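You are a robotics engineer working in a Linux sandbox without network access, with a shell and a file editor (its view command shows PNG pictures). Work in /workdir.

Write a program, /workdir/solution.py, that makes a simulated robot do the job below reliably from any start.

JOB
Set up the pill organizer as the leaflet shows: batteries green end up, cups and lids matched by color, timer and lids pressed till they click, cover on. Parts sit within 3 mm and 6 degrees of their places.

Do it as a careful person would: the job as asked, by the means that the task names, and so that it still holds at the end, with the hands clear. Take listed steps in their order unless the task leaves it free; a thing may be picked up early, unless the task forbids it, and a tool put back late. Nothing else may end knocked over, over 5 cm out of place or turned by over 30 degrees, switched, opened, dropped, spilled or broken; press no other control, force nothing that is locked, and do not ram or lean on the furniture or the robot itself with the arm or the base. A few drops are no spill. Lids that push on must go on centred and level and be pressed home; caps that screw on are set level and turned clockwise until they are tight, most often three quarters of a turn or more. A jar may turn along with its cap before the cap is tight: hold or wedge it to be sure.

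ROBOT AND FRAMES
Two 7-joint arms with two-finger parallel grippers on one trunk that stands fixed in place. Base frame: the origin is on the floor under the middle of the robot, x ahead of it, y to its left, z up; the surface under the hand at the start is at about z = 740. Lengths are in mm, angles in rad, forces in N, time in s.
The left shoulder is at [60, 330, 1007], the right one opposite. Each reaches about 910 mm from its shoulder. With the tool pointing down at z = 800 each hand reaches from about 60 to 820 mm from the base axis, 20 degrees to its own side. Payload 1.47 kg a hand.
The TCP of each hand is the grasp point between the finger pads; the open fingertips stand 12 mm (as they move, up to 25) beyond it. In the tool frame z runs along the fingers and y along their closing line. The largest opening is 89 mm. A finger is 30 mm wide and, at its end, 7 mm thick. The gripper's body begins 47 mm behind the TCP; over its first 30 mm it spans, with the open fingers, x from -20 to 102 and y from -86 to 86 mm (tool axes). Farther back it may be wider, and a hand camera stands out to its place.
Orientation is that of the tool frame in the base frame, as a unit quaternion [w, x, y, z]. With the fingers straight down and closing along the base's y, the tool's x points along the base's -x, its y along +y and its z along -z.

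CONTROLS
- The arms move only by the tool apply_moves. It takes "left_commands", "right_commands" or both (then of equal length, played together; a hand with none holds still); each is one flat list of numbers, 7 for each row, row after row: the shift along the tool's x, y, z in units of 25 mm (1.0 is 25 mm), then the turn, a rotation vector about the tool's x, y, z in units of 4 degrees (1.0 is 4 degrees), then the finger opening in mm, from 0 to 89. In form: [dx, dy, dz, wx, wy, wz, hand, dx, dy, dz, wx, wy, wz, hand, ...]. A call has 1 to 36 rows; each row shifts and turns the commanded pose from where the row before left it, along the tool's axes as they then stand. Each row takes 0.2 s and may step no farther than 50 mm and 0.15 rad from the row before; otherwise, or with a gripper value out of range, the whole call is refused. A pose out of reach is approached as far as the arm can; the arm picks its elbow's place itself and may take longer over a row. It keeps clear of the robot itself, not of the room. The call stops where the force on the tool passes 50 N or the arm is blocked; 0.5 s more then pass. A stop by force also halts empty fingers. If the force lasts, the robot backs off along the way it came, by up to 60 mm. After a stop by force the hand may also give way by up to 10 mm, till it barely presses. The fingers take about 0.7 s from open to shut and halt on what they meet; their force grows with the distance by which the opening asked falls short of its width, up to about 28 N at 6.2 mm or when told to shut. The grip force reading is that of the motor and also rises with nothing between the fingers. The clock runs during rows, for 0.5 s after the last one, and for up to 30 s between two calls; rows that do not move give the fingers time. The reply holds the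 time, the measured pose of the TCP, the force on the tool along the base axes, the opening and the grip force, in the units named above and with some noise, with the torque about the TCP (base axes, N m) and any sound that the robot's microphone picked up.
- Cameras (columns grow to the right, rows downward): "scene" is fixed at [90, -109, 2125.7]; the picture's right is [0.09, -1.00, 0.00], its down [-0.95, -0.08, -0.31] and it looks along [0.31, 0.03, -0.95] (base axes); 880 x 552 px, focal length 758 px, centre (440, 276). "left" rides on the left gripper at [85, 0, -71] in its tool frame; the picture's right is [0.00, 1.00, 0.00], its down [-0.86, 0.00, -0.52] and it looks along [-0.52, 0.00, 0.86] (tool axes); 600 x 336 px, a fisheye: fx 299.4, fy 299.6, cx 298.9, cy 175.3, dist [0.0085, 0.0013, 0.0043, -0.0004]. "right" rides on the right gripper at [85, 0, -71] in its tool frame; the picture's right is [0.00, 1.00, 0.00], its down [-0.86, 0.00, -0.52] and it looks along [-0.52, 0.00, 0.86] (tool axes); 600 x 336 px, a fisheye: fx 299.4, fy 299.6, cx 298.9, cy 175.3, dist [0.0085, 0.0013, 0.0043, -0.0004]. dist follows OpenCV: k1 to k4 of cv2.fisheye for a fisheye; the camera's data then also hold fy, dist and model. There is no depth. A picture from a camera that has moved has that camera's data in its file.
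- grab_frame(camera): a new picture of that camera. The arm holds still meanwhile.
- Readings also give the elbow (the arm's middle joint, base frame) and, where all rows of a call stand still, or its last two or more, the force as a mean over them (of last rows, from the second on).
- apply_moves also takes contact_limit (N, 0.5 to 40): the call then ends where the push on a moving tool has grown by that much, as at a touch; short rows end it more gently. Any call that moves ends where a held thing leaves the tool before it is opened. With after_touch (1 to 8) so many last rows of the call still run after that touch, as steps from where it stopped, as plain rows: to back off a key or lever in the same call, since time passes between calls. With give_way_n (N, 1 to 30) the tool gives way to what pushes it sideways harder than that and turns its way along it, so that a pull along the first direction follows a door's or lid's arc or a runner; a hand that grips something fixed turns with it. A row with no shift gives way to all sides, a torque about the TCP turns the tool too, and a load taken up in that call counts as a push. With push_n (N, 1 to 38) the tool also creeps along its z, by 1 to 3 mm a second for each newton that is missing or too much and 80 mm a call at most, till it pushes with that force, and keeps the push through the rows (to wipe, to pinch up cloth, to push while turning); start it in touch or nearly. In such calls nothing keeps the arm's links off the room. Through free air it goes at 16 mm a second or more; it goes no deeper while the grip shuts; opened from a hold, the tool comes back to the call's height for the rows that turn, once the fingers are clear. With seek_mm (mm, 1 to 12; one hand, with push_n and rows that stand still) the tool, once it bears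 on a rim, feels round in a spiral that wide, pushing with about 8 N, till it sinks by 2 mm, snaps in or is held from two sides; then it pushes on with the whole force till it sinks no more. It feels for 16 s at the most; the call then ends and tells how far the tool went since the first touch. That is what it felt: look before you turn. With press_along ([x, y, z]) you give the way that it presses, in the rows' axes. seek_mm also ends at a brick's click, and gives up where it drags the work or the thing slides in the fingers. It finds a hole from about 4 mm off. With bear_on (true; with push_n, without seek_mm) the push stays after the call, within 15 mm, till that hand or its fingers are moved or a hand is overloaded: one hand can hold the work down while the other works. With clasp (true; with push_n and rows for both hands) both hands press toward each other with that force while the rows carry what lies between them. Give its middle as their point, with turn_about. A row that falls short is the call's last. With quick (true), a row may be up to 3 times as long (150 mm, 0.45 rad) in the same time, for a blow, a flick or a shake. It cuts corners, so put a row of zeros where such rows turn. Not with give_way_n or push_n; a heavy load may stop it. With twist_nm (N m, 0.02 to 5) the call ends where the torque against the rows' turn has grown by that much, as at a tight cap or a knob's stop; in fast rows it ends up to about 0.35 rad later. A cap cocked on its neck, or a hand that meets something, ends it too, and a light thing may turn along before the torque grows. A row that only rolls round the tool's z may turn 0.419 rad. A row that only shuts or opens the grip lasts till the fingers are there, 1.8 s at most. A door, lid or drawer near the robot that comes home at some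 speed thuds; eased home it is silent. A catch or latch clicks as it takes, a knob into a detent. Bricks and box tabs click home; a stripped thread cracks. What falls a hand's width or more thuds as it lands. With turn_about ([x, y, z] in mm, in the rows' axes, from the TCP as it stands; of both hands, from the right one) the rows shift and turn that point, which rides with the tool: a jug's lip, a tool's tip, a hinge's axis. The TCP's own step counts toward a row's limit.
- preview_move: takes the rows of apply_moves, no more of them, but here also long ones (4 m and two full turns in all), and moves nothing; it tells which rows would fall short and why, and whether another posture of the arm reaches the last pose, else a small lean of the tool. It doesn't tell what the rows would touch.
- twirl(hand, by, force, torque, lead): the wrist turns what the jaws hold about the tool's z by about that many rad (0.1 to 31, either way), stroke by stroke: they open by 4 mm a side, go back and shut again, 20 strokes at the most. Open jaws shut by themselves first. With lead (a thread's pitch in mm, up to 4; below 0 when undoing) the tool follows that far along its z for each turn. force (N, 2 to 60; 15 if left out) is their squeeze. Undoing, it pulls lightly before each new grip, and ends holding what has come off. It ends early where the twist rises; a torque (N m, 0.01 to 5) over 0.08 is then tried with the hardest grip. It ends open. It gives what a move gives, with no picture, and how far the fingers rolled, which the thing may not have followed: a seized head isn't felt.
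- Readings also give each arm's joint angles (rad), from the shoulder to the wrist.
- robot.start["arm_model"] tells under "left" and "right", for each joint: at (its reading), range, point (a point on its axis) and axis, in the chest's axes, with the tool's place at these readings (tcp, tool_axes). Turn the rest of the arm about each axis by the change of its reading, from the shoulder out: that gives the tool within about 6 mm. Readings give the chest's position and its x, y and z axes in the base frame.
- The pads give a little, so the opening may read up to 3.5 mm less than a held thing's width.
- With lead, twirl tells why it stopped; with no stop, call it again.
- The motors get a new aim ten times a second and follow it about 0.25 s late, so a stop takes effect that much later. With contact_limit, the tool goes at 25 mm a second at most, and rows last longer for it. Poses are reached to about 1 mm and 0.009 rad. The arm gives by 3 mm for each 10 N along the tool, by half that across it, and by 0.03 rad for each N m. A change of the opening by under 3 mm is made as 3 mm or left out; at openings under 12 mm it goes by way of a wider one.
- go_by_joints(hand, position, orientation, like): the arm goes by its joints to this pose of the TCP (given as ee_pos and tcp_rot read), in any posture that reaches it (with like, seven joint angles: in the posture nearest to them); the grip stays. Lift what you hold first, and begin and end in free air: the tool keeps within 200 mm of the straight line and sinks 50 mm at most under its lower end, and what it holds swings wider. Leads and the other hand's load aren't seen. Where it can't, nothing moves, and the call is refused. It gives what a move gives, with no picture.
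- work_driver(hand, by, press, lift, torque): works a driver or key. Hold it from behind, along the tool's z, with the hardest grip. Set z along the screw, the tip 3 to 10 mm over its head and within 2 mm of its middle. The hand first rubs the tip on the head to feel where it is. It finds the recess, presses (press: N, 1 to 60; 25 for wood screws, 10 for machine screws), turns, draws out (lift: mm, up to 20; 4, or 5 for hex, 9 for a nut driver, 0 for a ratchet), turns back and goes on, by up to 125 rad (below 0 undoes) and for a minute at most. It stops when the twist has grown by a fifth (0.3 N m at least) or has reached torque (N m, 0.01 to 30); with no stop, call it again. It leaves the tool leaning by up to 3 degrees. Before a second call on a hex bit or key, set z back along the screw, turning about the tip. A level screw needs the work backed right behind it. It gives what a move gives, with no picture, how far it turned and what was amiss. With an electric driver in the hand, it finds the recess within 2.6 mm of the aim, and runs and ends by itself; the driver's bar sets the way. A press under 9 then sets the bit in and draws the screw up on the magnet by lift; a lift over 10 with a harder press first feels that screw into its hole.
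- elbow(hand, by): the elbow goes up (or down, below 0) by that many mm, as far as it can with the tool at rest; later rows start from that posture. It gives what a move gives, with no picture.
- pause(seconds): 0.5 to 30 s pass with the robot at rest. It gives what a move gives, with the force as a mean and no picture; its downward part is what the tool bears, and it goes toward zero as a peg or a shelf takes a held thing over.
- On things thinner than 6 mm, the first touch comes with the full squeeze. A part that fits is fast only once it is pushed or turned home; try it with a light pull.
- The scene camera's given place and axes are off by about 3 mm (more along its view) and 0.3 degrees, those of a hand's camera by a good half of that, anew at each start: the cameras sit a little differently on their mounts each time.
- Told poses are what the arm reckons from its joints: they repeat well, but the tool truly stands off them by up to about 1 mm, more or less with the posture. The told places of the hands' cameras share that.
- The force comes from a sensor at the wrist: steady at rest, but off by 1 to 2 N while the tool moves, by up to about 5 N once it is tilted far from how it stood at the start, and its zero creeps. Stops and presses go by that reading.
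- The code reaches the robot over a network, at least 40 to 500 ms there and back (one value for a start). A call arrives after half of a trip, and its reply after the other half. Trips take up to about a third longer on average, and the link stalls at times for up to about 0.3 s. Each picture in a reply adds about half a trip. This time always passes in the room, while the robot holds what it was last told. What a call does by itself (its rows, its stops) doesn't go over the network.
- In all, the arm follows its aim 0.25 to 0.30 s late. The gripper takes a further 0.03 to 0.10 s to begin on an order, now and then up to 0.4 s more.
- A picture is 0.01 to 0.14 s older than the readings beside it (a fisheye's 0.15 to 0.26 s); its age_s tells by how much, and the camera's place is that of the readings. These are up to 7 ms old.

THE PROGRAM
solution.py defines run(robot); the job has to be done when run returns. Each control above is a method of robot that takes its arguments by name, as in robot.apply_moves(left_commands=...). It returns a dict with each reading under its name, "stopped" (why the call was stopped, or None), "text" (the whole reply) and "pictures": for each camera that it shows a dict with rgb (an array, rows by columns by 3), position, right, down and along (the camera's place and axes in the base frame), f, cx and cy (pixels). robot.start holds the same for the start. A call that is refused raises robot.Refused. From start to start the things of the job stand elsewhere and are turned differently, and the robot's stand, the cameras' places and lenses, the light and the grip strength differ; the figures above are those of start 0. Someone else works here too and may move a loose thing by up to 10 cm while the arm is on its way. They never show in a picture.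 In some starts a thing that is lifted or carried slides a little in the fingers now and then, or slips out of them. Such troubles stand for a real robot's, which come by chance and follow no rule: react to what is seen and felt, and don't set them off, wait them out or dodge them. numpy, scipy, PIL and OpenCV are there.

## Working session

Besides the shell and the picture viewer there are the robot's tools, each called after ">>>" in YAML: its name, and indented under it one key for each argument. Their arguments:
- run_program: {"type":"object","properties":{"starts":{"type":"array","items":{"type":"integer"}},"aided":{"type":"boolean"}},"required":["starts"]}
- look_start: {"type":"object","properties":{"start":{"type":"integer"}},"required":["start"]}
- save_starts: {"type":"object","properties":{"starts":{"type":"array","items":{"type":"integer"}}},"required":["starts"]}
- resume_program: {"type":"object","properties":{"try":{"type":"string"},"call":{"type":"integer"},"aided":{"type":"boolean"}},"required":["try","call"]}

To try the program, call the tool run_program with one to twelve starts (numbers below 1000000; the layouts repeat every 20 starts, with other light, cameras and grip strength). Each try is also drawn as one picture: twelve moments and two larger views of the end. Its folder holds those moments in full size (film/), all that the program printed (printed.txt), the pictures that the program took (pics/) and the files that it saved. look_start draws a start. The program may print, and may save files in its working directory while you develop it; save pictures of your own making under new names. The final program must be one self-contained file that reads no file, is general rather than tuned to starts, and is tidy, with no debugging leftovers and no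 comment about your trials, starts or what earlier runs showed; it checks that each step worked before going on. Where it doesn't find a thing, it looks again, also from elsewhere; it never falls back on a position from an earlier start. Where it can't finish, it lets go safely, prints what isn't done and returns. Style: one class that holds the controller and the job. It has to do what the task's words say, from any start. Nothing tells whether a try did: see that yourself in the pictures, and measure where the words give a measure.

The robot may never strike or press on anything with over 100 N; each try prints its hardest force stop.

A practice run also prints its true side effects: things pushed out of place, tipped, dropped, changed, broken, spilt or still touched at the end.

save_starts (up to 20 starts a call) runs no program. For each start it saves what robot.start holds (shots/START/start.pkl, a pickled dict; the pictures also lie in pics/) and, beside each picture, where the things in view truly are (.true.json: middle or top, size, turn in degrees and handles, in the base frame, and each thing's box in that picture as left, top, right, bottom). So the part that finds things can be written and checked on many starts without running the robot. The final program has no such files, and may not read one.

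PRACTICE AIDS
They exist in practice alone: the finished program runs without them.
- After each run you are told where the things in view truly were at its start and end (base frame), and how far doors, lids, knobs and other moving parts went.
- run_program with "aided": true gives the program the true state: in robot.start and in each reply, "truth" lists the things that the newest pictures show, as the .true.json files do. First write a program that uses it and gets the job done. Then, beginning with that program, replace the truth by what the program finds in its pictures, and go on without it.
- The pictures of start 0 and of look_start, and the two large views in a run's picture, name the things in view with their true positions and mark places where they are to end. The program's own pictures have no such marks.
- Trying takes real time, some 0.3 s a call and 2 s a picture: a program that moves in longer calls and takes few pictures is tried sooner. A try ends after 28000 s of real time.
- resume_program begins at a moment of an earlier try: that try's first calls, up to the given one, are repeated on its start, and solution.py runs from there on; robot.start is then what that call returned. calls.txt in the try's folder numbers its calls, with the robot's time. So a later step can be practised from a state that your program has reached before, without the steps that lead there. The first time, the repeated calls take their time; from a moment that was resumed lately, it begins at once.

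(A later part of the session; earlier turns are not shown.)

>>> run_program:
  starts: [3,4,8,9,11,13,14,15,16,17,18,19]

```text
start 3: the program ran to its end; ended at 723 s after 267 calls; force stops 0; side effects: none; picture: runs/021_start3/film.png
truly, at the start (base frame, mm): pill organizer base middle [543.0, -122.0, 762.0], turned -95.0 degrees; day cup middle [369.0, 95.0, 755.0], turned 135.0 degrees; day cup middle [546.0, 303.0, 755.0], turned 17.0 degrees; day cup middle [363.0, -26.0, 755.0], turned -96.0 degrees; day cup middle [487.0, 114.0, 755.0], turned -2.0 degrees; day cup middle [433.0, 52.0, 755.0], turned -87.0 degrees; day cup middle [665.0, 55.0, 755.0], turned -114.0 degrees; day cup middle [542.0, 96.0, 755.0], turned 92.0 degrees; timer battery middle [679.0, 156.0, 765.0], turned -72.0 degrees; timer battery middle [499.0, 198.0, 765.0], turned 159.0 degrees; dust cover middle [618.0, -440.0, 784.0], turned -92.0 degrees; day lid middle [408.0, -572.0, 747.0], turned 19.0 degrees; day lid middle [675.0, -293.0, 747.0], turned -117.0 degrees; day lid middle [455.0, -388.0, 747.0], turned -93.0 degrees; day lid middle [478.0, -505.0, 747.0], turned 157.0 degrees; day lid middle [521.0, -284.0, 747.0], turned -94.0 degrees
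truly, at the end (base frame, mm): pill organizer base middle [543.0, -122.0, 762.0], turned -95.0 degrees; day cup middle [369.0, 95.0, 755.0], turned 135.0 degrees; day cup middle [507.0, -66.0, 769.0], turned -12.0 degrees; day cup middle [564.0, -58.0, 769.0], turned -84.0 degrees; day cup middle [487.0, 114.0, 755.0], turned -2.0 degrees; day cup middle [433.0, 52.0, 755.0], turned -87.0 degrees; day cup middle [665.0, 55.0, 755.0], turned -114.0 degrees; day cup middle [542.0, 96.0, 755.0], turned 92.0 degrees; timer battery middle [679.0, 156.0, 765.0], turned -72.0 degrees; timer battery middle [499.0, 198.0, 765.0], turned 159.0 degrees; dust cover middle [618.0, -440.0, 784.0], turned -92.0 degrees; day lid middle [408.0, -572.0, 747.0], turned 19.0 degrees; day lid middle [507.0, -66.0, 785.0], turned -152.0 degrees; day lid middle [564.0, -58.0, 785.0], turned -169.0 degrees; day lid middle [478.0, -505.0, 747.0], turned 157.0 degrees; day lid middle [521.0, -284.0, 747.0], turned -94.0 degrees
plan L
('cup', 2) done after 0
('cup', 1) done after 0
('lid', 1) done after 2
('lid', 2) done after 2
sim 723 s real 1554 s pics 88

start 4: the program ran to its end; ended at 1585 s after 528 calls; force stops 0; side effects: none; picture: runs/021_start4/film.png
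truly, at the start (base frame, mm): pill organizer base middle [597.0, -65.0, 762.0], turned -90.0 degrees; day cup middle [481.0, 232.0, 755.0], turned -5.0 degrees; day cup middle [691.0, 283.0, 755.0], turned 149.0 degrees; day cup middle [372.0, -7.0, 755.0], turned -1.0 degrees; day cup middle [636.0, 196.0, 755.0], turned -84.0 degrees; day cup middle [518.0, 114.0, 755.0], turned -120.0 degrees; day cup middle [579.0, 80.0, 755.0], turned -91.0 degrees; day cup middle [746.0, 13.0, 755.0], turned -113.0 degrees; timer battery middle [766.0, 113.0, 765.0], turned 167.0 degrees; timer battery middle [525.0, 173.0, 765.0], turned 9.0 degrees; dust cover middle [646.0, -392.0, 784.0], turned -70.0 degrees; day lid middle [431.0, -568.0, 747.0], turned 24.0 degrees; day lid middle [660.0, -209.0, 747.0], turned -89.0 degrees; day lid middle [392.0, -200.0, 747.0], turned -86.0 degrees; day lid middle [319.0, -416.0, 747.0], turned 141.0 degrees; day lid middle [591.0, -232.0, 747.0], turned -93.0 degrees
truly, at the end (base frame, mm): pill organizer base middle [597.0, -65.0, 762.0], turned -90.0 degrees; day cup middle [481.0, 232.0, 755.0], turned -5.0 degrees; day cup middle [691.0, 283.0, 755.0], turned 149.0 degrees; day cup middle [372.0, -7.0, 755.0], turned -1.0 degrees; day cup middle [636.0, 196.0, 755.0], turned -84.0 degrees; day cup middle [516.0, 115.0, 755.0], turned -118.0 degrees; day cup middle [554.0, 114.0, 755.0], turned -124.0 degrees; day cup middle [746.0, 13.0, 755.0], turned -113.0 degrees; timer battery middle [596.0, -54.0, 779.0], turned 174.0 degrees; timer battery middle [597.0, -75.0, 779.0], turned 74.0 degrees; dust cover middle [646.0, -392.0, 784.0], turned -70.0 degrees; day lid middle [431.0, -568.0, 747.0], turned 24.0 degrees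; day lid middle [660.0, -209.0, 747.0], turned -89.0 degrees; day lid middle [392.0, -200.0, 747.0], turned -86.0 degrees; day lid middle [319.0, -416.0, 747.0], turned 141.0 degrees; day lid middle [591.0, -232.0, 747.0], turned -93.0 degrees
plan A
('battery', 0) done after 2
('battery', 1) done after 5
('timer', 0) FAILED
sim 1585 s real 2694 s pics 166

start 8: the program ran to its end; ended at 794 s after 297 calls; force stops 0; side effects: none; picture: runs/021_start8/film.png
truly, at the start (base frame, mm): pill organizer base middle [647.0, 35.0, 762.0], turned -90.0 degrees; day cup middle [704.0, 191.0, 755.0], turned -17.0 degrees; day cup middle [687.0, 400.0, 755.0], turned 14.0 degrees; day cup middle [436.0, 225.0, 755.0], turned -105.0 degrees; day cup middle [579.0, 315.0, 755.0], turned -78.0 degrees; day cup middle [481.0, 135.0, 755.0], turned -56.0 degrees; day cup middle [552.0, 215.0, 755.0], turned -89.0 degrees; day cup middle [805.0, 235.0, 755.0], turned -16.0 degrees; timer battery middle [500.0, 196.0, 765.0], turned 173.0 degrees; timer battery middle [488.0, 324.0, 765.0], turned 173.0 degrees; dust cover middle [808.0, -357.0, 784.0], turned -130.0 degrees; day lid middle [624.0, -341.0, 747.0], turned 100.0 degrees; day lid middle [753.0, -129.0, 747.0], turned -102.0 degrees; day lid middle [549.0, -172.0, 747.0], turned 78.0 degrees; day lid middle [452.0, -270.0, 747.0], turned -79.0 degrees; day lid middle [691.0, -171.0, 747.0], turned -7.0 degrees
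truly, at the end (base frame, mm): pill organizer base middle [647.0, 35.0, 762.0], turned -90.0 degrees; day cup middle [714.0, 186.0, 755.0], turned -27.0 degrees; day cup middle [606.0, 86.0, 769.0], turned -11.0 degrees; day cup middle [662.0, 100.0, 769.0], turned -104.0 degrees; day cup middle [579.0, 315.0, 755.0], turned -78.0 degrees; day cup middle [481.0, 135.0, 755.0], turned -56.0 degrees; day cup middle [552.0, 215.0, 755.0], turned -89.0 degrees; day cup middle [805.0, 235.0, 755.0], turned -16.0 degrees; timer battery middle [500.0, 196.0, 765.0], turned 173.0 degrees; timer battery middle [488.0, 324.0, 765.0], turned 173.0 degrees; dust cover middle [808.0, -357.0, 784.0], turned -130.0 degrees; day lid middle [624.0, -341.0, 747.0], turned 100.0 degrees; day lid middle [606.0, 86.0, 785.0], turned 9.0 degrees; day lid middle [549.0, -172.0, 747.0], turned 78.0 degrees; day lid middle [452.0, -270.0, 747.0], turned -79.0 degrees; day lid middle [691.0, -171.0, 747.0], turned -7.0 degrees
plan B
('cup', 2) done after 2
('cup', 1) done after 1
('lid', 1) done after 2
sim 794 s real 1557 s pics 98

start 9: the program ran to its end; ended at 774 s after 265 calls; force stops 0; side effects: none; picture: runs/021_start9/film.png
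truly, at the start (base frame, mm): pill organizer base middle [547.0, -165.0, 762.0], turned -90.0 degrees; day cup middle [382.0, 111.0, 755.0], turned -81.0 degrees; day cup middle [502.0, 200.0, 755.0], turned -23.0 degrees; day cup middle [365.0, -24.0, 755.0], turned -108.0 degrees; day cup middle [546.0, 117.0, 755.0], turned -93.0 degrees; day cup middle [443.0, 7.0, 755.0], turned -76.0 degrees; day cup middle [535.0, 24.0, 755.0], turned 138.0 degrees; day cup middle [607.0, -4.0, 755.0], turned -77.0 degrees; timer battery middle [486.0, 127.0, 765.0], turned -165.0 degrees; timer battery middle [441.0, 183.0, 765.0], turned -1.0 degrees; dust cover middle [655.0, -525.0, 784.0], turned 90.0 degrees; day lid middle [291.0, -632.0, 747.0], turned -125.0 degrees; day lid middle [514.0, -439.0, 747.0], turned -84.0 degrees; day lid middle [439.0, -407.0, 747.0], turned -139.0 degrees; day lid middle [331.0, -561.0, 747.0], turned 16.0 degrees; day lid middle [583.0, -325.0, 747.0], turned -94.0 degrees
truly, at the end (base frame, mm): pill organizer base middle [547.0, -165.0, 762.0], turned -90.0 degrees; day cup middle [382.0, 111.0, 755.0], turned -81.0 degrees; day cup middle [502.0, 200.0, 755.0], turned -23.0 degrees; day cup middle [365.0, -24.0, 755.0], turned -108.0 degrees; day cup middle [546.0, 117.0, 755.0], turned -93.0 degrees; day cup middle [607.0, -193.0, 769.0], turned -105.0 degrees; day cup middle [563.0, -229.0, 769.0], turned 113.0 degrees; day cup middle [607.0, -4.0, 755.0], turned -77.0 degrees; timer battery middle [486.0, 127.0, 765.0], turned -165.0 degrees; timer battery middle [441.0, 183.0, 765.0], turned -1.0 degrees; dust cover middle [655.0, -525.0, 784.0], turned 90.0 degrees; day lid middle [291.0, -632.0, 747.0], turned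 -125.0 degrees; day lid middle [514.0, -439.0, 747.0], turned -84.0 degrees; day lid middle [439.0, -407.0, 747.0], turned -139.0 degrees; day lid middle [331.0, -561.0, 747.0], turned 16.0 degrees; day lid middle [607.0, -193.0, 785.0], turned 102.0 degrees
plan L
('cup', 5) done after 0
('cup', 4) done after 0
('lid', 4) done after 1
('lid', 5) done after 3
sim 774 s real 1582 s pics 88

start 11: the program ran to its end; ended at 1189 s after 407 calls; force stops 0; side effects: none; picture: runs/021_start11/film.png
truly, at the start (base frame, mm): pill organizer base middle [588.0, 31.0, 762.0], turned -99.0 degrees; day cup middle [444.0, 318.0, 755.0], turned -167.0 degrees; day cup middle [543.0, 362.0, 755.0], turned -84.0 degrees; day cup middle [523.0, 288.0, 755.0], turned -79.0 degrees; day cup middle [520.0, 223.0, 755.0], turned -81.0 degrees; day cup middle [416.0, 247.0, 755.0], turned 97.0 degrees; day cup middle [580.0, 203.0, 755.0], turned -90.0 degrees; day cup middle [642.0, 204.0, 755.0], turned 139.0 degrees; timer battery middle [628.0, 394.0, 765.0], turned 137.0 degrees; timer battery middle [623.0, 300.0, 765.0], turned -78.0 degrees; dust cover middle [680.0, -327.0, 784.0], turned -7.0 degrees; day lid middle [503.0, -381.0, 747.0], turned -40.0 degrees; day lid middle [662.0, -139.0, 747.0], turned -84.0 degrees; day lid middle [493.0, -151.0, 747.0], turned -1.0 degrees; day lid middle [387.0, -280.0, 747.0], turned -107.0 degrees; day lid middle [573.0, -172.0, 747.0], turned -74.0 degrees
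truly, at the end (base frame, mm): pill organizer base middle [587.0, 31.0, 762.0], turned -99.0 degrees; day cup middle [444.0, 318.0, 755.0], turned -167.0 degrees; day cup middle [543.0, 362.0, 755.0], turned -84.0 degrees; day cup middle [523.0, 288.0, 755.0], turned -79.0 degrees; day cup middle [517.0, 225.0, 755.0], turned -82.0 degrees; day cup middle [416.0, 247.0, 755.0], turned 97.0 degrees; day cup middle [548.0, 200.0, 755.0], turned -97.0 degrees; day cup middle [645.0, 207.0, 755.0], turned 138.0 degrees; timer battery middle [590.0, 41.0, 779.0], turned 163.0 degrees; timer battery middle [586.0, 21.0, 779.0], turned 91.0 degrees; dust cover middle [680.0, -327.0, 784.0], turned -7.0 degrees; day lid middle [503.0, -381.0, 747.0], turned -40.0 degrees; day lid middle [662.0, -139.0, 747.0], turned -84.0 degrees; day lid middle [493.0, -151.0, 747.0], turned -1.0 degrees; day lid middle [387.0, -280.0, 747.0], turned -107.0 degrees; day lid middle [573.0, -172.0, 747.0], turned -74.0 degrees
plan A
('battery', 0) done after 2
('battery', 1) done after 3
('timer', 0) done after 3
sim 1188 s real 2117 s pics 127

start 13: the program ran to its end; ended at 947 s after 319 calls; force stops 0; side effects: none; picture: runs/021_start13/film.png
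truly, at the start (base frame, mm): pill organizer base middle [547.0, -65.0, 762.0], turned -90.0 degrees; day cup middle [321.0, 176.0, 755.0], turned 15.0 degrees; day cup middle [511.0, 256.0, 755.0], turned -97.0 degrees; day cup middle [408.0, 188.0, 755.0], turned 8.0 degrees; day cup middle [527.0, 186.0, 755.0], turned -80.0 degrees; day cup middle [444.0, 119.0, 755.0], turned -119.0 degrees; day cup middle [548.0, 121.0, 755.0], turned -97.0 degrees; day cup middle [715.0, 14.0, 755.0], turned -2.0 degrees; timer battery middle [464.0, 250.0, 765.0], turned 57.0 degrees; timer battery middle [603.0, 116.0, 765.0], turned -160.0 degrees; dust cover middle [618.0, -396.0, 784.0], turned -85.0 degrees; day lid middle [305.0, -446.0, 747.0], turned -148.0 degrees; day lid middle [630.0, -246.0, 747.0], turned -66.0 degrees; day lid middle [368.0, -245.0, 747.0], turned -106.0 degrees; day lid middle [360.0, -352.0, 747.0], turned -10.0 degrees; day lid middle [524.0, -256.0, 747.0], turned 178.0 degrees
truly, at the end (base frame, mm): pill organizer base middle [545.0, -66.0, 762.0], turned -90.0 degrees; day cup middle [321.0, 176.0, 755.0], turned 15.0 degrees; day cup middle [511.0, 256.0, 755.0], turned -97.0 degrees; day cup middle [408.0, 188.0, 755.0], turned 8.0 degrees; day cup middle [527.0, 186.0, 755.0], turned -80.0 degrees; day cup middle [444.0, 119.0, 755.0], turned -119.0 degrees; day cup middle [548.0, 121.0, 755.0], turned -97.0 degrees; day cup middle [715.0, 14.0, 755.0], turned -2.0 degrees; timer battery middle [546.0, -55.0, 779.0], turned 15.0 degrees; timer battery middle [546.0, -76.0, 779.0], turned 82.0 degrees; dust cover middle [618.0, -396.0, 784.0], turned -85.0 degrees; day lid middle [305.0, -446.0, 747.0], turned -148.0 degrees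; day lid middle [630.0, -246.0, 747.0], turned -66.0 degrees; day lid middle [368.0, -245.0, 747.0], turned -106.0 degrees; day lid middle [360.0, -352.0, 747.0], turned -10.0 degrees; day lid middle [524.0, -256.0, 747.0], turned 178.0 degrees
plan A
('battery', 0) done after 3
('battery', 1) done after 2
('timer', 0) done after 1
sim 947 s real 1655 s pics 100

start 14: the program ran to its end; ended at 966 s after 338 calls; force stops 0; side effects: none; picture: runs/021_start14/film.png
truly, at the start (base frame, mm): pill organizer base middle [558.0, -3.0, 762.0], turned -96.0 degrees; day cup middle [353.0, 309.0, 755.0], turned 155.0 degrees; day cup middle [492.0, 323.0, 755.0], turned -78.0 degrees; day cup middle [335.0, 212.0, 755.0], turned 21.0 degrees; day cup middle [458.0, 257.0, 755.0], turned -33.0 degrees; day cup middle [275.0, 43.0, 755.0], turned 157.0 degrees; day cup middle [529.0, 164.0, 755.0], turned -87.0 degrees; day cup middle [596.0, 164.0, 755.0], turned -66.0 degrees; timer battery middle [553.0, 222.0, 765.0], turned -30.0 degrees; timer battery middle [670.0, 149.0, 765.0], turned 124.0 degrees; dust cover middle [606.0, -320.0, 784.0], turned -90.0 degrees; day lid middle [382.0, -493.0, 747.0], turned -109.0 degrees; day lid middle [652.0, -177.0, 747.0], turned -79.0 degrees; day lid middle [336.0, -139.0, 747.0], turned -67.0 degrees; day lid middle [292.0, -372.0, 747.0], turned 30.0 degrees; day lid middle [559.0, -167.0, 747.0], turned -88.0 degrees
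truly, at the end (base frame, mm): pill organizer base middle [558.0, -3.0, 762.0], turned -96.0 degrees; day cup middle [493.0, 4.0, 769.0], turned 157.0 degrees; day cup middle [492.0, 323.0, 755.0], turned -78.0 degrees; day cup middle [335.0, 212.0, 755.0], turned 21.0 degrees; day cup middle [458.0, 257.0, 755.0], turned -33.0 degrees; day cup middle [275.0, 43.0, 755.0], turned 157.0 degrees; day cup middle [529.0, 164.0, 755.0], turned -87.0 degrees; day cup middle [512.0, -49.0, 769.0], turned -57.0 degrees; timer battery middle [553.0, 222.0, 765.0], turned -30.0 degrees; timer battery middle [670.0, 149.0, 765.0], turned 124.0 degrees; dust cover middle [606.0, -321.0, 784.0], turned -90.0 degrees; day lid middle [652.0, -177.0, 747.0], turned -79.0 degrees; day lid middle [336.0, -139.0, 747.0], turned -67.0 degrees; day lid middle [292.0, -372.0, 747.0], turned 30.0 degrees; day lid middle [560.0, -166.0, 747.0], turned -88.0 degrees; day lid middle [468.0, -206.0, 747.0], turned -80.0 degrees
plan B
('cup', 0) done after 3
('cup', 6) done after 2
('lid', 6) done after 1
sim 965 s real 1784 s pics 113

start 15: the program ran to its end; ended at 1103 s after 346 calls; force stops 0; side effects: none; picture: runs/021_start15/film.png
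truly, at the start (base frame, mm): pill organizer base middle [647.0, -115.0, 762.0], turned -90.0 degrees; day cup middle [458.0, 25.0, 755.0], turned -54.0 degrees; day cup middle [523.0, 242.0, 755.0], turned 13.0 degrees; day cup middle [488.0, 125.0, 755.0], turned -6.0 degrees; day cup middle [585.0, 128.0, 755.0], turned 114.0 degrees; day cup middle [456.0, -50.0, 755.0], turned -92.0 degrees; day cup middle [608.0, 57.0, 755.0], turned -79.0 degrees; day cup middle [709.0, 68.0, 755.0], turned 72.0 degrees; timer battery middle [509.0, 45.0, 765.0], turned -120.0 degrees; timer battery middle [772.0, 70.0, 765.0], turned 97.0 degrees; dust cover middle [734.0, -459.0, 784.0], turned -84.0 degrees; day lid middle [458.0, -497.0, 747.0], turned -24.0 degrees; day lid middle [739.0, -293.0, 747.0], turned -154.0 degrees; day lid middle [513.0, -314.0, 747.0], turned -58.0 degrees; day lid middle [550.0, -464.0, 747.0], turned 124.0 degrees; day lid middle [668.0, -291.0, 747.0], turned -85.0 degrees
truly, at the end (base frame, mm): pill organizer base middle [647.0, -115.0, 762.0], turned -90.0 degrees; day cup middle [458.0, 25.0, 755.0], turned -54.0 degrees; day cup middle [523.0, 242.0, 755.0], turned 13.0 degrees; day cup middle [488.0, 125.0, 755.0], turned -6.0 degrees; day cup middle [585.0, 128.0, 755.0], turned 114.0 degrees; day cup middle [707.0, -143.0, 769.0], turned -112.0 degrees; day cup middle [662.0, -179.0, 769.0], turned -100.0 degrees; day cup middle [709.0, 68.0, 755.0], turned 72.0 degrees; timer battery middle [509.0, 45.0, 765.0], turned -120.0 degrees; timer battery middle [772.0, 70.0, 765.0], turned 97.0 degrees; dust cover middle [734.0, -459.0, 784.0], turned -84.0 degrees; day lid middle [458.0, -497.0, 747.0], turned -24.0 degrees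; day lid middle [746.0, -302.0, 747.0], turned -152.0 degrees; day lid middle [513.0, -314.0, 747.0], turned -58.0 degrees; day lid middle [550.0, -464.0, 747.0], turned 124.0 degrees; day lid middle [707.0, -143.0, 785.0], turned -177.0 degrees
plan L
('cup', 5) done after 0
('cup', 4) done after 0
('lid', 4) done after 2
('lid', 5) done after 3
sim 1103 s real 2167 s pics 117

start 16: the program ran to its end; ended at 937 s after 337 calls; force stops 0; side effects: none; picture: runs/021_start16/film.png
truly, at the start (base frame, mm): pill organizer base middle [647.0, -165.0, 762.0], turned -90.0 degrees; day cup middle [381.0, 129.0, 755.0], turned -46.0 degrees; day cup middle [618.0, 155.0, 755.0], turned 120.0 degrees; day cup middle [486.0, 50.0, 755.0], turned -178.0 degrees; day cup middle [549.0, 44.0, 755.0], turned -105.0 degrees; day cup middle [445.0, -120.0, 755.0], turned -88.0 degrees; day cup middle [627.0, 13.0, 755.0], turned -115.0 degrees; day cup middle [813.0, -54.0, 755.0], turned -70.0 degrees; timer battery middle [694.0, 192.0, 765.0], turned 99.0 degrees; timer battery middle [443.0, 96.0, 765.0], turned 50.0 degrees; dust cover middle [889.0, -508.0, 784.0], turned 116.0 degrees; day lid middle [538.0, -660.0, 747.0], turned 167.0 degrees; day lid middle [706.0, -321.0, 747.0], turned 163.0 degrees; day lid middle [469.0, -291.0, 747.0], turned -126.0 degrees; day lid middle [498.0, -538.0, 747.0], turned 148.0 degrees; day lid middle [632.0, -350.0, 747.0], turned 172.0 degrees
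truly, at the end (base frame, mm): pill organizer base middle [647.0, -165.0, 762.0], turned -90.0 degrees; day cup middle [381.0, 129.0, 755.0], turned -46.0 degrees; day cup middle [606.0, -113.0, 769.0], turned -163.0 degrees; day cup middle [662.0, -100.0, 769.0], turned 93.0 degrees; day cup middle [549.0, 44.0, 755.0], turned -105.0 degrees; day cup middle [445.0, -120.0, 755.0], turned -88.0 degrees; day cup middle [631.0, 18.0, 755.0], turned -116.0 degrees; day cup middle [813.0, -54.0, 755.0], turned -70.0 degrees; timer battery middle [694.0, 192.0, 765.0], turned 99.0 degrees; timer battery middle [443.0, 96.0, 765.0], turned 50.0 degrees; dust cover middle [889.0, -508.0, 784.0], turned 116.0 degrees; day lid middle [538.0, -660.0, 747.0], turned 167.0 degrees; day lid middle [606.0, -113.0, 785.0], turned 78.0 degrees; day lid middle [469.0, -291.0, 747.0], turned -126.0 degrees; day lid middle [498.0, -538.0, 747.0], turned 148.0 degrees; day lid middle [632.0, -350.0, 747.0], turned 172.0 degrees
plan B
('cup', 2) done after 1
('cup', 1) done after 1
('lid', 1) done after 4
sim 936 s real 1782 s pics 116

start 17: the program ran to its end; ended at 952 s after 307 calls; force stops 0; side effects: none; picture: runs/021_start17/film.png
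truly, at the start (base frame, mm): pill organizer base middle [547.0, -115.0, 762.0], turned -90.0 degrees; day cup middle [323.0, 151.0, 755.0], turned -136.0 degrees; day cup middle [503.0, 208.0, 755.0], turned 175.0 degrees; day cup middle [292.0, 35.0, 755.0], turned 141.0 degrees; day cup middle [460.0, 107.0, 755.0], turned -122.0 degrees; day cup middle [402.0, 40.0, 755.0], turned -84.0 degrees; day cup middle [524.0, 72.0, 755.0], turned -93.0 degrees; day cup middle [599.0, 67.0, 755.0], turned -89.0 degrees; timer battery middle [751.0, 193.0, 765.0], turned 173.0 degrees; timer battery middle [660.0, 28.0, 765.0], turned 176.0 degrees; dust cover middle [612.0, -430.0, 784.0], turned -89.0 degrees; day lid middle [349.0, -512.0, 747.0], turned -96.0 degrees; day lid middle [628.0, -285.0, 747.0], turned -96.0 degrees; day lid middle [322.0, -224.0, 747.0], turned 84.0 degrees; day lid middle [335.0, -396.0, 747.0], turned 27.0 degrees; day lid middle [549.0, -295.0, 747.0], turned -96.0 degrees
truly, at the end (base frame, mm): pill organizer base middle [547.0, -115.0, 762.0], turned -90.0 degrees; day cup middle [323.0, 151.0, 755.0], turned -136.0 degrees; day cup middle [503.0, 208.0, 755.0], turned 175.0 degrees; day cup middle [292.0, 35.0, 755.0], turned 141.0 degrees; day cup middle [460.0, 107.0, 755.0], turned -122.0 degrees; day cup middle [607.0, -143.0, 769.0], turned -113.0 degrees; day cup middle [562.0, -179.0, 769.0], turned -153.0 degrees; day cup middle [599.0, 67.0, 755.0], turned -89.0 degrees; timer battery middle [751.0, 193.0, 765.0], turned 173.0 degrees; timer battery middle [660.0, 28.0, 765.0], turned 176.0 degrees; dust cover middle [612.0, -430.0, 784.0], turned -89.0 degrees; day lid middle [349.0, -512.0, 747.0], turned -96.0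 degrees; day lid middle [630.0, -286.0, 747.0], turned -95.0 degrees; day lid middle [322.0, -224.0, 747.0], turned 84.0 degrees; day lid middle [335.0, -396.0, 747.0], turned 27.0 degrees; day lid middle [607.0, -143.0, 785.0], turned -165.0 degrees
plan L
('cup', 5) done after 1
('cup', 4) done after 0
('lid', 4) done after 2
('lid', 5) done after 2
sim 951 s real 1637 s pics 104

start 18: the program ran to its end; ended at 745 s after 264 calls; force stops 0; side effects: none; picture: runs/021_start18/film.png
truly, at the start (base frame, mm): pill organizer base middle [638.0, -16.0, 762.0], turned -92.0 degrees; day cup middle [352.0, 239.0, 755.0], turned 144.0 degrees; day cup middle [515.0, 316.0, 755.0], turned 175.0 degrees; day cup middle [460.0, 228.0, 755.0], turned -93.0 degrees; day cup middle [567.0, 233.0, 755.0], turned -91.0 degrees; day cup middle [423.0, 16.0, 755.0], turned -85.0 degrees; day cup middle [504.0, 143.0, 755.0], turned 80.0 degrees; day cup middle [650.0, 170.0, 755.0], turned -111.0 degrees; timer battery middle [707.0, 118.0, 765.0], turned 170.0 degrees; timer battery middle [468.0, 74.0, 765.0], turned 116.0 degrees; dust cover middle [739.0, -356.0, 784.0], turned -83.0 degrees; day lid middle [427.0, -517.0, 747.0], turned 158.0 degrees; day lid middle [641.0, -195.0, 747.0], turned -84.0 degrees; day lid middle [520.0, -256.0, 747.0], turned -64.0 degrees; day lid middle [339.0, -340.0, 747.0], turned -99.0 degrees; day lid middle [578.0, -177.0, 747.0], turned -107.0 degrees
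truly, at the end (base frame, mm): pill organizer base middle [638.0, -16.0, 762.0], turned -92.0 degrees; day cup middle [352.0, 239.0, 755.0], turned 144.0 degrees; day cup middle [515.0, 316.0, 755.0], turned 175.0 degrees; day cup middle [654.0, 48.0, 769.0], turned -118.0 degrees; day cup middle [698.0, 11.0, 769.0], turned -113.0 degrees; day cup middle [423.0, 16.0, 755.0], turned -85.0 degrees; day cup middle [504.0, 143.0, 755.0], turned 80.0 degrees; day cup middle [650.0, 170.0, 755.0], turned -111.0 degrees; timer battery middle [707.0, 118.0, 765.0], turned 170.0 degrees; timer battery middle [468.0, 74.0, 765.0], turned 116.0 degrees; dust cover middle [739.0, -356.0, 784.0], turned -83.0 degrees; day lid middle [427.0, -517.0, 747.0], turned 158.0 degrees; day lid middle [641.0, -195.0, 747.0], turned -84.0 degrees; day lid middle [654.0, 48.0, 785.0], turned -9.0 degrees; day lid middle [339.0, -340.0, 747.0], turned -99.0 degrees; day lid middle [578.0, -177.0, 747.0], turned -107.0 degrees
plan B
('cup', 3) done after 1
('cup', 2) done after 2
('lid', 2) done after 2
sim 745 s real 1532 s pics 89

start 19: the program ran to its end; ended at 740 s after 285 calls; force stops 0; side effects: none; picture: runs/021_start19/film.png
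truly, at the start (base frame, mm): pill organizer base middle [547.0, -15.0, 762.0], turned -90.0 degrees; day cup middle [366.0, 287.0, 755.0], turned -35.0 degrees; day cup middle [438.0, 302.0, 755.0], turned 48.0 degrees; day cup middle [300.0, 138.0, 755.0], turned 42.0 degrees; day cup middle [373.0, 154.0, 755.0], turned -116.0 degrees; day cup middle [461.0, 153.0, 755.0], turned -87.0 degrees; day cup middle [544.0, 196.0, 755.0], turned -85.0 degrees; day cup middle [621.0, 173.0, 755.0], turned -180.0 degrees; timer battery middle [646.0, 355.0, 765.0], turned 6.0 degrees; timer battery middle [691.0, 165.0, 765.0], turned 146.0 degrees; dust cover middle [667.0, -346.0, 784.0], turned -87.0 degrees; day lid middle [398.0, -516.0, 747.0], turned 180.0 degrees; day lid middle [654.0, -196.0, 747.0], turned 85.0 degrees; day lid middle [338.0, -166.0, 747.0], turned -133.0 degrees; day lid middle [425.0, -297.0, 747.0], turned -85.0 degrees; day lid middle [398.0, -83.0, 747.0], turned -84.0 degrees
truly, at the end (base frame, mm): pill organizer base middle [547.0, -15.0, 762.0], turned -90.0 degrees; day cup middle [366.0, 287.0, 755.0], turned -35.0 degrees; day cup middle [438.0, 302.0, 755.0], turned 48.0 degrees; day cup middle [562.0, 49.0, 769.0], turned 47.0 degrees; day cup middle [606.0, 14.0, 769.0], turned -102.0 degrees; day cup middle [399.0, -48.0, 755.0], turned 123.0 degrees; day cup middle [562.0, -79.0, 769.0], turned -109.0 degrees; day cup middle [621.0, 173.0, 755.0], turned -180.0 degrees; timer battery middle [646.0, 355.0, 765.0], turned 6.0 degrees; timer battery middle [691.0, 165.0, 765.0], turned 146.0 degrees; dust cover middle [548.0, -14.0, 798.0], turned -31.0 degrees; day lid middle [398.0, -516.0, 747.0], turned 180.0 degrees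; day lid middle [654.0, -196.0, 747.0], turned 85.0 degrees; day lid middle [338.0, -166.0, 747.0], turned -133.0 degrees; day lid middle [425.0, -297.0, 747.0], turned -85.0 degrees; day lid middle [398.0, -90.0, 747.0], turned -93.0 degrees
plan C
('cup', 3) done after 1
('cup', 2) done after 0
('cup', 5) done after 0
('cover', 0) done after 4
sim 740 s real 1273 s pics 94
```

```bash
cd /workdir && python3 summ.py 021_start4 021_start16 021_start19 021_start13 | cut -c1-560
```

```text
== 021_start4

#39 bat0 l t5 h-2.1,0.7,38.2/.73 !!'it slipped out of the fingers')
#49 R bat0 | battery0[597.98 83.77 746.54] l88.6 s0.93/435 axis [-0.99 0.15 0.02] top 0.00 | battery0[754.16 115.5 736.13] l49.7 s0.34/388 axis [ 0.01 -0.76 0.65] top 0.00 | battery0[598.49 83.22 746.56] l90.2 s0.91/309 axis [-0.99 0.15 -0. ] top 0.00
#83 bat0 plan_rescue (right, [588.86 86.55 770.72 2.82 -0.44], 31.30, battery0[ 0.99 0. 26 plan_put_down [420.32 140.81 775.45 0.92 1.13] !!'the battery had to be put on a free spot first')
#94 R bat0
#118 bat0 r t0 h0.6,-0.2,37.9/.73 h0.5,-0.1,38.0/.78 y25 L4(0.0,0.1,0.0) I.80/0.7
#133 bat1 l t15 h-7.6,0.1,38.5/.75 !!'it slipped out of the fingers')
#144 R bat1 | battery1[694.01 38.61 745.94] l91.4 s0.94/462 axis [ 0.91 0.4 -0.02] top 0.00 | battery1[596.18 -74.92 779.71] l0.4 s0.80/173 axis [0. 0.01 1. ] top 0.00 | battery1[694.2 38.09 746.74] l90.4 s0.90/297 axis [ 0.91 0.4 -0.01] top 0.00
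#176 bat1 plan_rescue (right, [684.91 34. 770.16 0.42 0.26], 23.00, battery1[ 3.74 -0. 25 plan_put_down [621.9 93.89 770.46 0.65 0.26] !!'the battery had to be put on a free spot first')
#186 R bat1 | battery1[630.81 101.46 745.74] l91.9 s0.91/457 axis [ 0.8 0.6 -0.03] top 0.00 | battery1[598.31 -74.33 779.3 ] l3.0 s0.91/98 axis [-0.05 -0.02 1. ] top 0.00 | battery1[631.06 101.19 746.48] l90.2 s0.91/320 axis [ 0.8 0.6 -0. ] top 0.00
#218 bat1 plan_rescue (left, [644.45 111.25 769.9 0.64 -0.26], 23.00, battery1[-10.12 -0.  plan_put_down [579.11 275.59 782.22 -0.47 1.31] !!'the battery had to be put on a free spot first')
#226 R bat1 | battery1[625.72 252.32 745.97] l90.0 s0.97/288 axis [ 0.88 -0.48 -0. ] top 0.00 | battery1[603.18 173.74 857.93] l16.5 s0.22/195 axis [-0.11 -0.26 0.96] top 0.00 | battery1[626.51 251.77 747.03] l89.8 s0.91/328 axis [ 0.88 -0.47 0. ] top 0.00
#259 bat1 plan_rescue (left, [642.46 246.62 770.44 -0.32 -0.26], 31.30, battery1[-10.12 0.  plan_put_down [578.83 290.01 782.22 -0.44 1.31] !!'it slipped out of the fingers')
#264 R bat1 | battery1[637.26 271.55 746.01] l89.9 s0.96/330 axis [ 0.97 -0.23 0. ] top 0.00 | battery1[596.5 -75.28 779.8 ] l0.2 s0.78/168 axis [-0. 0. 1.] top 0.00 | battery1[638.01 270.88 746.75] l89.7 s0.94/304 axis [ 0.97 -0.22 0.01] top 0.00
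#294 bat1 plan_rescue (left, [646.53 268.92 770.16 -0.23 -0.26], 23.00, battery1[-2.39 -0. 24. plan_put_down [592.44 325.21 776.48 -0.01 1.22] !!'the battery had to be put on a free spot first')
#302 R bat1
#326 bat1 l t10 h-5.5,0.2,38.4/.65 h-5.5,0.2,38.5/.78 y-85 L4(-0.2,0.5,0.3) I.56/0.6
#341 tim0 r t0 h0.3,-0.1,24.1/.82 !!'it slipped out of the fingers')
#353 R tim0 | timer0[774.34 -81.13 751.93] l164.7 s0.68/398 axis [ 0.11 -0.24 -0.96] top 0.22 | timer0[ 569.62 -394.61 766.47] l91.1 s0.45/346 axis [-1. -0.04 -0.02] top 0.05 | timer0[773.65 -80.35 757.08] l170.3 s0.60/356 axis [-0. 0.17 -0.99] top 0.58 | timer0[773.91 -82.74 751.5 ] l177.8 s0.58/327 axis [-0.02 0.03 -1. ] top 0.53
#388 tim0 plan_rescue (right, [761.47 -84.78 772.08 0.35 0.96], 57.40, timer0[-4.51 -0. 18.9 plan_put_down [449.11 54.55 777.36 1.63 -0.61] !!'the timer had to be put on a free spot first')
#398 R tim0
#421 tim0 l t5 !!'it is not where it was')
#423 R tim0
#448 tim0 l t5 !!'it is not where it was')
#451 R tim0
#474 tim0 l t5 !!'it is not where it was')
#477 R tim0
#500 tim0 l t5 !!'it is not where it was')
#503 R tim0
#526 tim0 l t5 !!'it is not where it was')
== 021_start16

#39 cup2 r t0 h1.3,0.3,24.0/.81 !!'it slipped out of the fingers')
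#50 R cup2 | cup2[605.89 -37.03 755.73] l0.6 s0.89/405 axis [ 0.01 -0.01 1. ] top 0.95 | cup2[703.09 138.44 748.75] l78.5 s0.60/338 axis [ 0.98 -0.02 0.2 ] top 0.00 | cup2[605.34 -36.76 755.2 ] l0.5 s0.85/263 axis [-0. 0.01 1. ] top 0.68
#83 cup2 r t0 h0.2,0.2,25.4/.78 h0.1,0.2,25.6/.72 y21 L4(0.5,-0.3,0.1) I.79/0.3
#99 cup1 l t10 h-3.3,0.0,24.9/.81 !!'it slipped out of the fingers')
#110 R cup1 | cup1[632.71 -36.58 755.12] l0.6 s0.96/367 axis [-0.01 0. 1. ] top 0.96 | cup1[278.46 27.62 760.85] l81.5 s0.45/213 axis [0.09 0.99 0.15] top 0.04 | cup1[632.24 -36.93 755.2 ] l0.1 s0.79/243 axis [-0. -0. 1.] top 0.69
#142 cup1 l t10 h-3.1,0.1,25.1/.82 h-3.2,0.1,25.3/.78 y-19 L4(0.1,0.4,5.1) h-3.2,0.2,25.2/.56 L4(-0.5,0.7,-0.4) I.74/0.2
#163 lid1 r t0 !!'it is not where it was')
#169 R lid1 | lid1[ 722.33 -380.29 748.11] l7.0 s0.96/274 axis [0.11 0.05 0.99] top 0.61 | lid1[270.02 26.16 746.69] l132.6 s0.42/117 axis [-0.62 0.39 -0.68] top 0.13 | lid1[ 721.81 -380.43 747.17] l0.4 s0.95/218 axis [0.01 0. 1. ] top 0.52
#200 lid1 r t0 h0.1,0.3,22.4/.79 !!'it slipped out of the fingers')
#211 R lid1 | lid1[ 669.59 -203.75 769.18] l21.7 s0.95/216 axis [0.11 0.35 0.93] top 0.49 | lid1[ 291.73 -199. 803.58] l160.9 s0.33/189 axis [-0.32 -0.05 -0.94] top 0.18 | lid1[ 669.01 -204.28 768.99] l19.3 s0.93/177 axis [0.09 0.32 0.94] top 0.58
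#242 lid1 plan_rescue (right, [ 668.49 -211.31 790.64 1.48 -0.09], 49.39, lid1[ 8.91 0. 2 plan_put_down [ 529.3 -349.55 770.17 -0.04 0.09] !!'the orange lid had to be put on a free spot first')
#251 R lid1 | lid1[ 268.21 -367.76 744.77] l141.0 s0.33/130 axis [-0.49 -0.39 -0.78] top 0.15 | lid1[282.33 -41.83 768.65] l143.2 s0.31/137 axis [-0.52 0.3 -0.8 ] top 0.07 | lid1[ 266.84 -356.57 751.35] l13.3 s0.23/221 axis [ 0.11 -0.2 0.97] top 0.12 | lid1[266.74 -13.09 766.99] l38.5 s0.23/221 axis [ 0.61 -0.13 0.78] top 0.32 !!'it is not to be seen')
#290 R lid1 | lid1[ 539.7 -347.82 748.73] l2.2 s0.92/229 axis [0.02 0.03 1. ] top 0.59 | lid1[274.75 39.09 755.35] l135.7 s0.49/128 axis [-0.57 0.4 -0.72] top 0.09 | lid1[ 538.87 -348.31 747.28] l1.0 s0.95/216 axis [-0.02 0. 1. ] top 0.48
#321 lid1 r t0 h0.5,0.3,22.6/.79 h0.7,0.3,26.6/.80 y22 L4(0.4,0.1,1.0) L20(0.5,0.5,-0.1)* I.81/0.3
== 021_start19

#39 cup3 l t0 !!'the fingers did not close on it')
#47 R cup3 | cup3[326.26 84.49 755.8 ] l1.1 s0.98/328 axis [0. 0.02 1. ] top 0.54 | cup3[326.17 84.64 755.47] l1.0 s0.98/326 axis [0.01 0.02 1. ] top 0.54 | cup3[325.56 84.26 754.72] l0.7 s0.80/261 axis [-0. -0.01 1. ] top 0.66
#78 cup3 l t0 h0.0,0.1,25.0/.57 h-0.0,0.3,25.1/.54 y-30 L4(0.7,0.5,0.0) I.70/0.6
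#93 cup2 l t0 h0.3,0.1,25.1/.81 h0.3,0.1,25.1/.78 y-29 L4(0.9,-0.3,0.4) I.76/0.4
#109 cup5 l t0 h-0.3,0.2,25.7/.81 h-0.3,0.0,25.8/.76 y-39 L4(0.4,-0.4,-0.3) I.63/0.7
#124 cov0 r t0 h0.1,0.1,54.6/.65 !!'it slipped out of the fingers')
#135 R cov0 | cover0[595.9 -77.69 807.09] l11.3 s0.82/244 axis [-0.03 -0.19 0.98] top 0.00 | cover0[ 583.55 -135.76 763. ] l4.1 s0.25/248 axis [0.04 0.06 1. ] top 0.00 | cover0[592.09 -78.88 805.92] l10.3 s0.73/197 axis [ 0.05 -0.17 0.98] top 0.00
#166 cov0 plan_rescue (left, [597.6 -89.76 864.1 -0.94 0.26], 37.50, cover0[-26.71 0. 53 plan_put_down [496.68 460.5 843.98 0.29 0.44] !!'the cover had to be put on a free spot first')
#175 R cov0
#197 cov0 l t0 h0.6,0.1,54.9/.68 !!'it slipped out of the fingers')
#207 R cov0 | cover0[530.23 115.92 796.62] l1.7 s0.87/182 axis [ 0.03 -0.01 1. ] top 0.00 | cover0[560.14 129.21 823.9 ] l81.0 s0.55/184 axis [-0.89 -0.43 0.16] top 0.00 | cover0[529.51 109.13 796.1 ] l11.5 s0.79/201 axis [0.04 0.2 0.98] top 0.00
#237 cov0 plan_rescue (right, [531.89 122. 851.15 1.39 0.26], 36.40, cover0[-26.89 -0. 4 plan_put_down [361.82 132.79 842.99 0.99 0.44] !!'the cover had to be put on a free spot first')
#246 R cov0
#269 cov0 l t0 h0.7,0.0,54.9/.65 h0.6,0.0,54.9/.62 y-36 L4(0.2,-0.3,24.4) L4(-0.2,-0.4,0.5) I.67/0.5
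== 021_start13

#38 bat0 l t0 h-0.6,-0.5,39.4/.80 !!'it slipped out of the fingers')
#49 R bat0 | battery0[642.43 149.68 746.85] l89.9 s0.94/335 axis [-0.97 0.26 0. ] top 0.00 | battery0[612.22 206.68 841.43] l40.3 s0.24/162 axis [-0.18 -0.62 0.76] top 0.00 | battery0[640.98 150.07 746.92] l90.1 s0.93/278 axis [-0.97 0.26 -0. ] top 0.00
#80 bat0 plan_rescue (right, [638.8 150.15 771.08 3.05 -0.44], 31.30, battery0[ 8.24 0. 22 plan_put_down [681.23 152.49 767.43 1.2 1.13] !!'the battery had to be put on a free spot first')
#92 R bat0 | battery0[702.85 203.08 744.97] l87.7 s0.97/342 axis [0.25 0.97 0.04] top 0.00 | battery0[464.09 250.06 765.13] l1.2 s0.90/83 axis [ 0.01 -0.02 1. ] top 0.00 | battery0[701.1 203.23 745.86] l89.9 s0.94/301 axis [0.26 0.96 0. ] top 0.00
#126 bat0 plan_rescue (left, [705.52 219.39 769.28 1.3 -0.26], 23.00, battery0[-10.12 0.  plan_put_down [682.33 285.83 782.22 -0.25 1.31] !!'the battery had to be put on a free spot first')
#136 R bat0
#161 bat0 l t0 h-0.4,-0.2,38.0/.77 h-0.5,-0.2,38.1/.66 y-40 L4(0.3,-0.1,0.0) I.80/0.2
#177 bat1 l t10 h-6.6,-0.2,38.9/.64 !!'it slipped out of the fingers')
#187 R bat1 | battery1[471.1 89.7 746.34] l91.6 s0.97/592 axis [ 0.11 -0.99 -0.03] top 0.00 | battery1[548. -73.16 779.87] l5.6 s0.77/230 axis [-0. -0.1 1. ] top 0.00 | battery1[470.25 89.72 746.92] l90.0 s0.93/314 axis [ 0.09 -1. -0. ] top 0.00
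#217 bat1 plan_rescue (left, [471.76 73.04 770.33 -1.48 -0.26], 23.00, battery1[-10.12 0.  plan_put_down [380.72 1.5 782.22 -1.16 1.31] !!'the battery had to be put on a free spot first')
#225 R bat1
#249 bat1 l t10 h-6.7,0.6,38.5/.67 h-6.7,0.7,38.5/.76 y-88 L4(-0.1,0.1,13.5) h-6.7,0.6,38.4/.65 L4(-1.0,-0.2,-0.3) I.65/1.1
#267 tim0 r t0 h0.1,0.1,23.6/.85 !!'it slipped out of the fingers')
#278 R tim0
#301 tim0 r t0 h1.1,0.1,23.6/.90 h1.1,0.0,23.6/.86 y29 L4(0.5,0.0,7.2) h1.1,0.0,23.7/.87 S10(0.6,-0.5,3.4) L20(0.3,0.2,0.9)* I.76/0.4
```

```bash
cd /workdir && grep -h TROUBLE runs/021_*/log.txt | sed 's/.*TROUBLE//; s/the [a-z]* \(lid\|cup\)/the X/' | cut -c1-110 | sort | uniq -c | sort -rn
```

```text
     34  it slipped out of the fingers
     13  the X had to be put on a free spot first
     10  the battery had to be put on a free spot first
      8  it is not where it was
      2  the timer had to be put on a free spot first
      2  the fingers did not close on it
      2  the cover had to be put on a free spot first
      2  it is not to be seen
```

```bash
cd /workdir; ls; wc -l src/*; cat build.sh
```

```text
build.sh
cam.py
cases.py
devlib.py
dv.py
fit.py
harness.py
hs.py
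m1.py
pics
rec.py
runs
shots
show.py
slips.py
snap.py
snaps
sol.py
solution.py
src
src_v1
start0
summ.py
t1.py
t10.py
t11.py
t12.py
t13.py
t14.py
t15.py
t16.py
t17.py
t18.py
t19.py
t2.py
t20.py
t21.py
t22.py
t23.py
t24.py
t25.py
t26.py
t27.py
t28.py
t29.py
t3.py
t4.py
t5.py
t6.py
t7.py
t8.py
t9.py
tr.py
v
x_drop.py
x_probe.py
x_res.py
x_stats.py
x_timer.py
  147 src/a_head.py
  226 src/b_vision.py
  194 src/c_find.py
  186 src/c_stray.py
  163 src/d_plan.py
  651 src/e_job.py
 1567 total
#!/bin/bash
# build.sh [final | extra.py]
cd /workdir && cat src/[a-z]_*.py > sol.py
if [ "$1" == final ]; then cp sol.py solution.py; else cat sol.py harness.py $1 > solution.py; fi
python3 -c "import solution"
```

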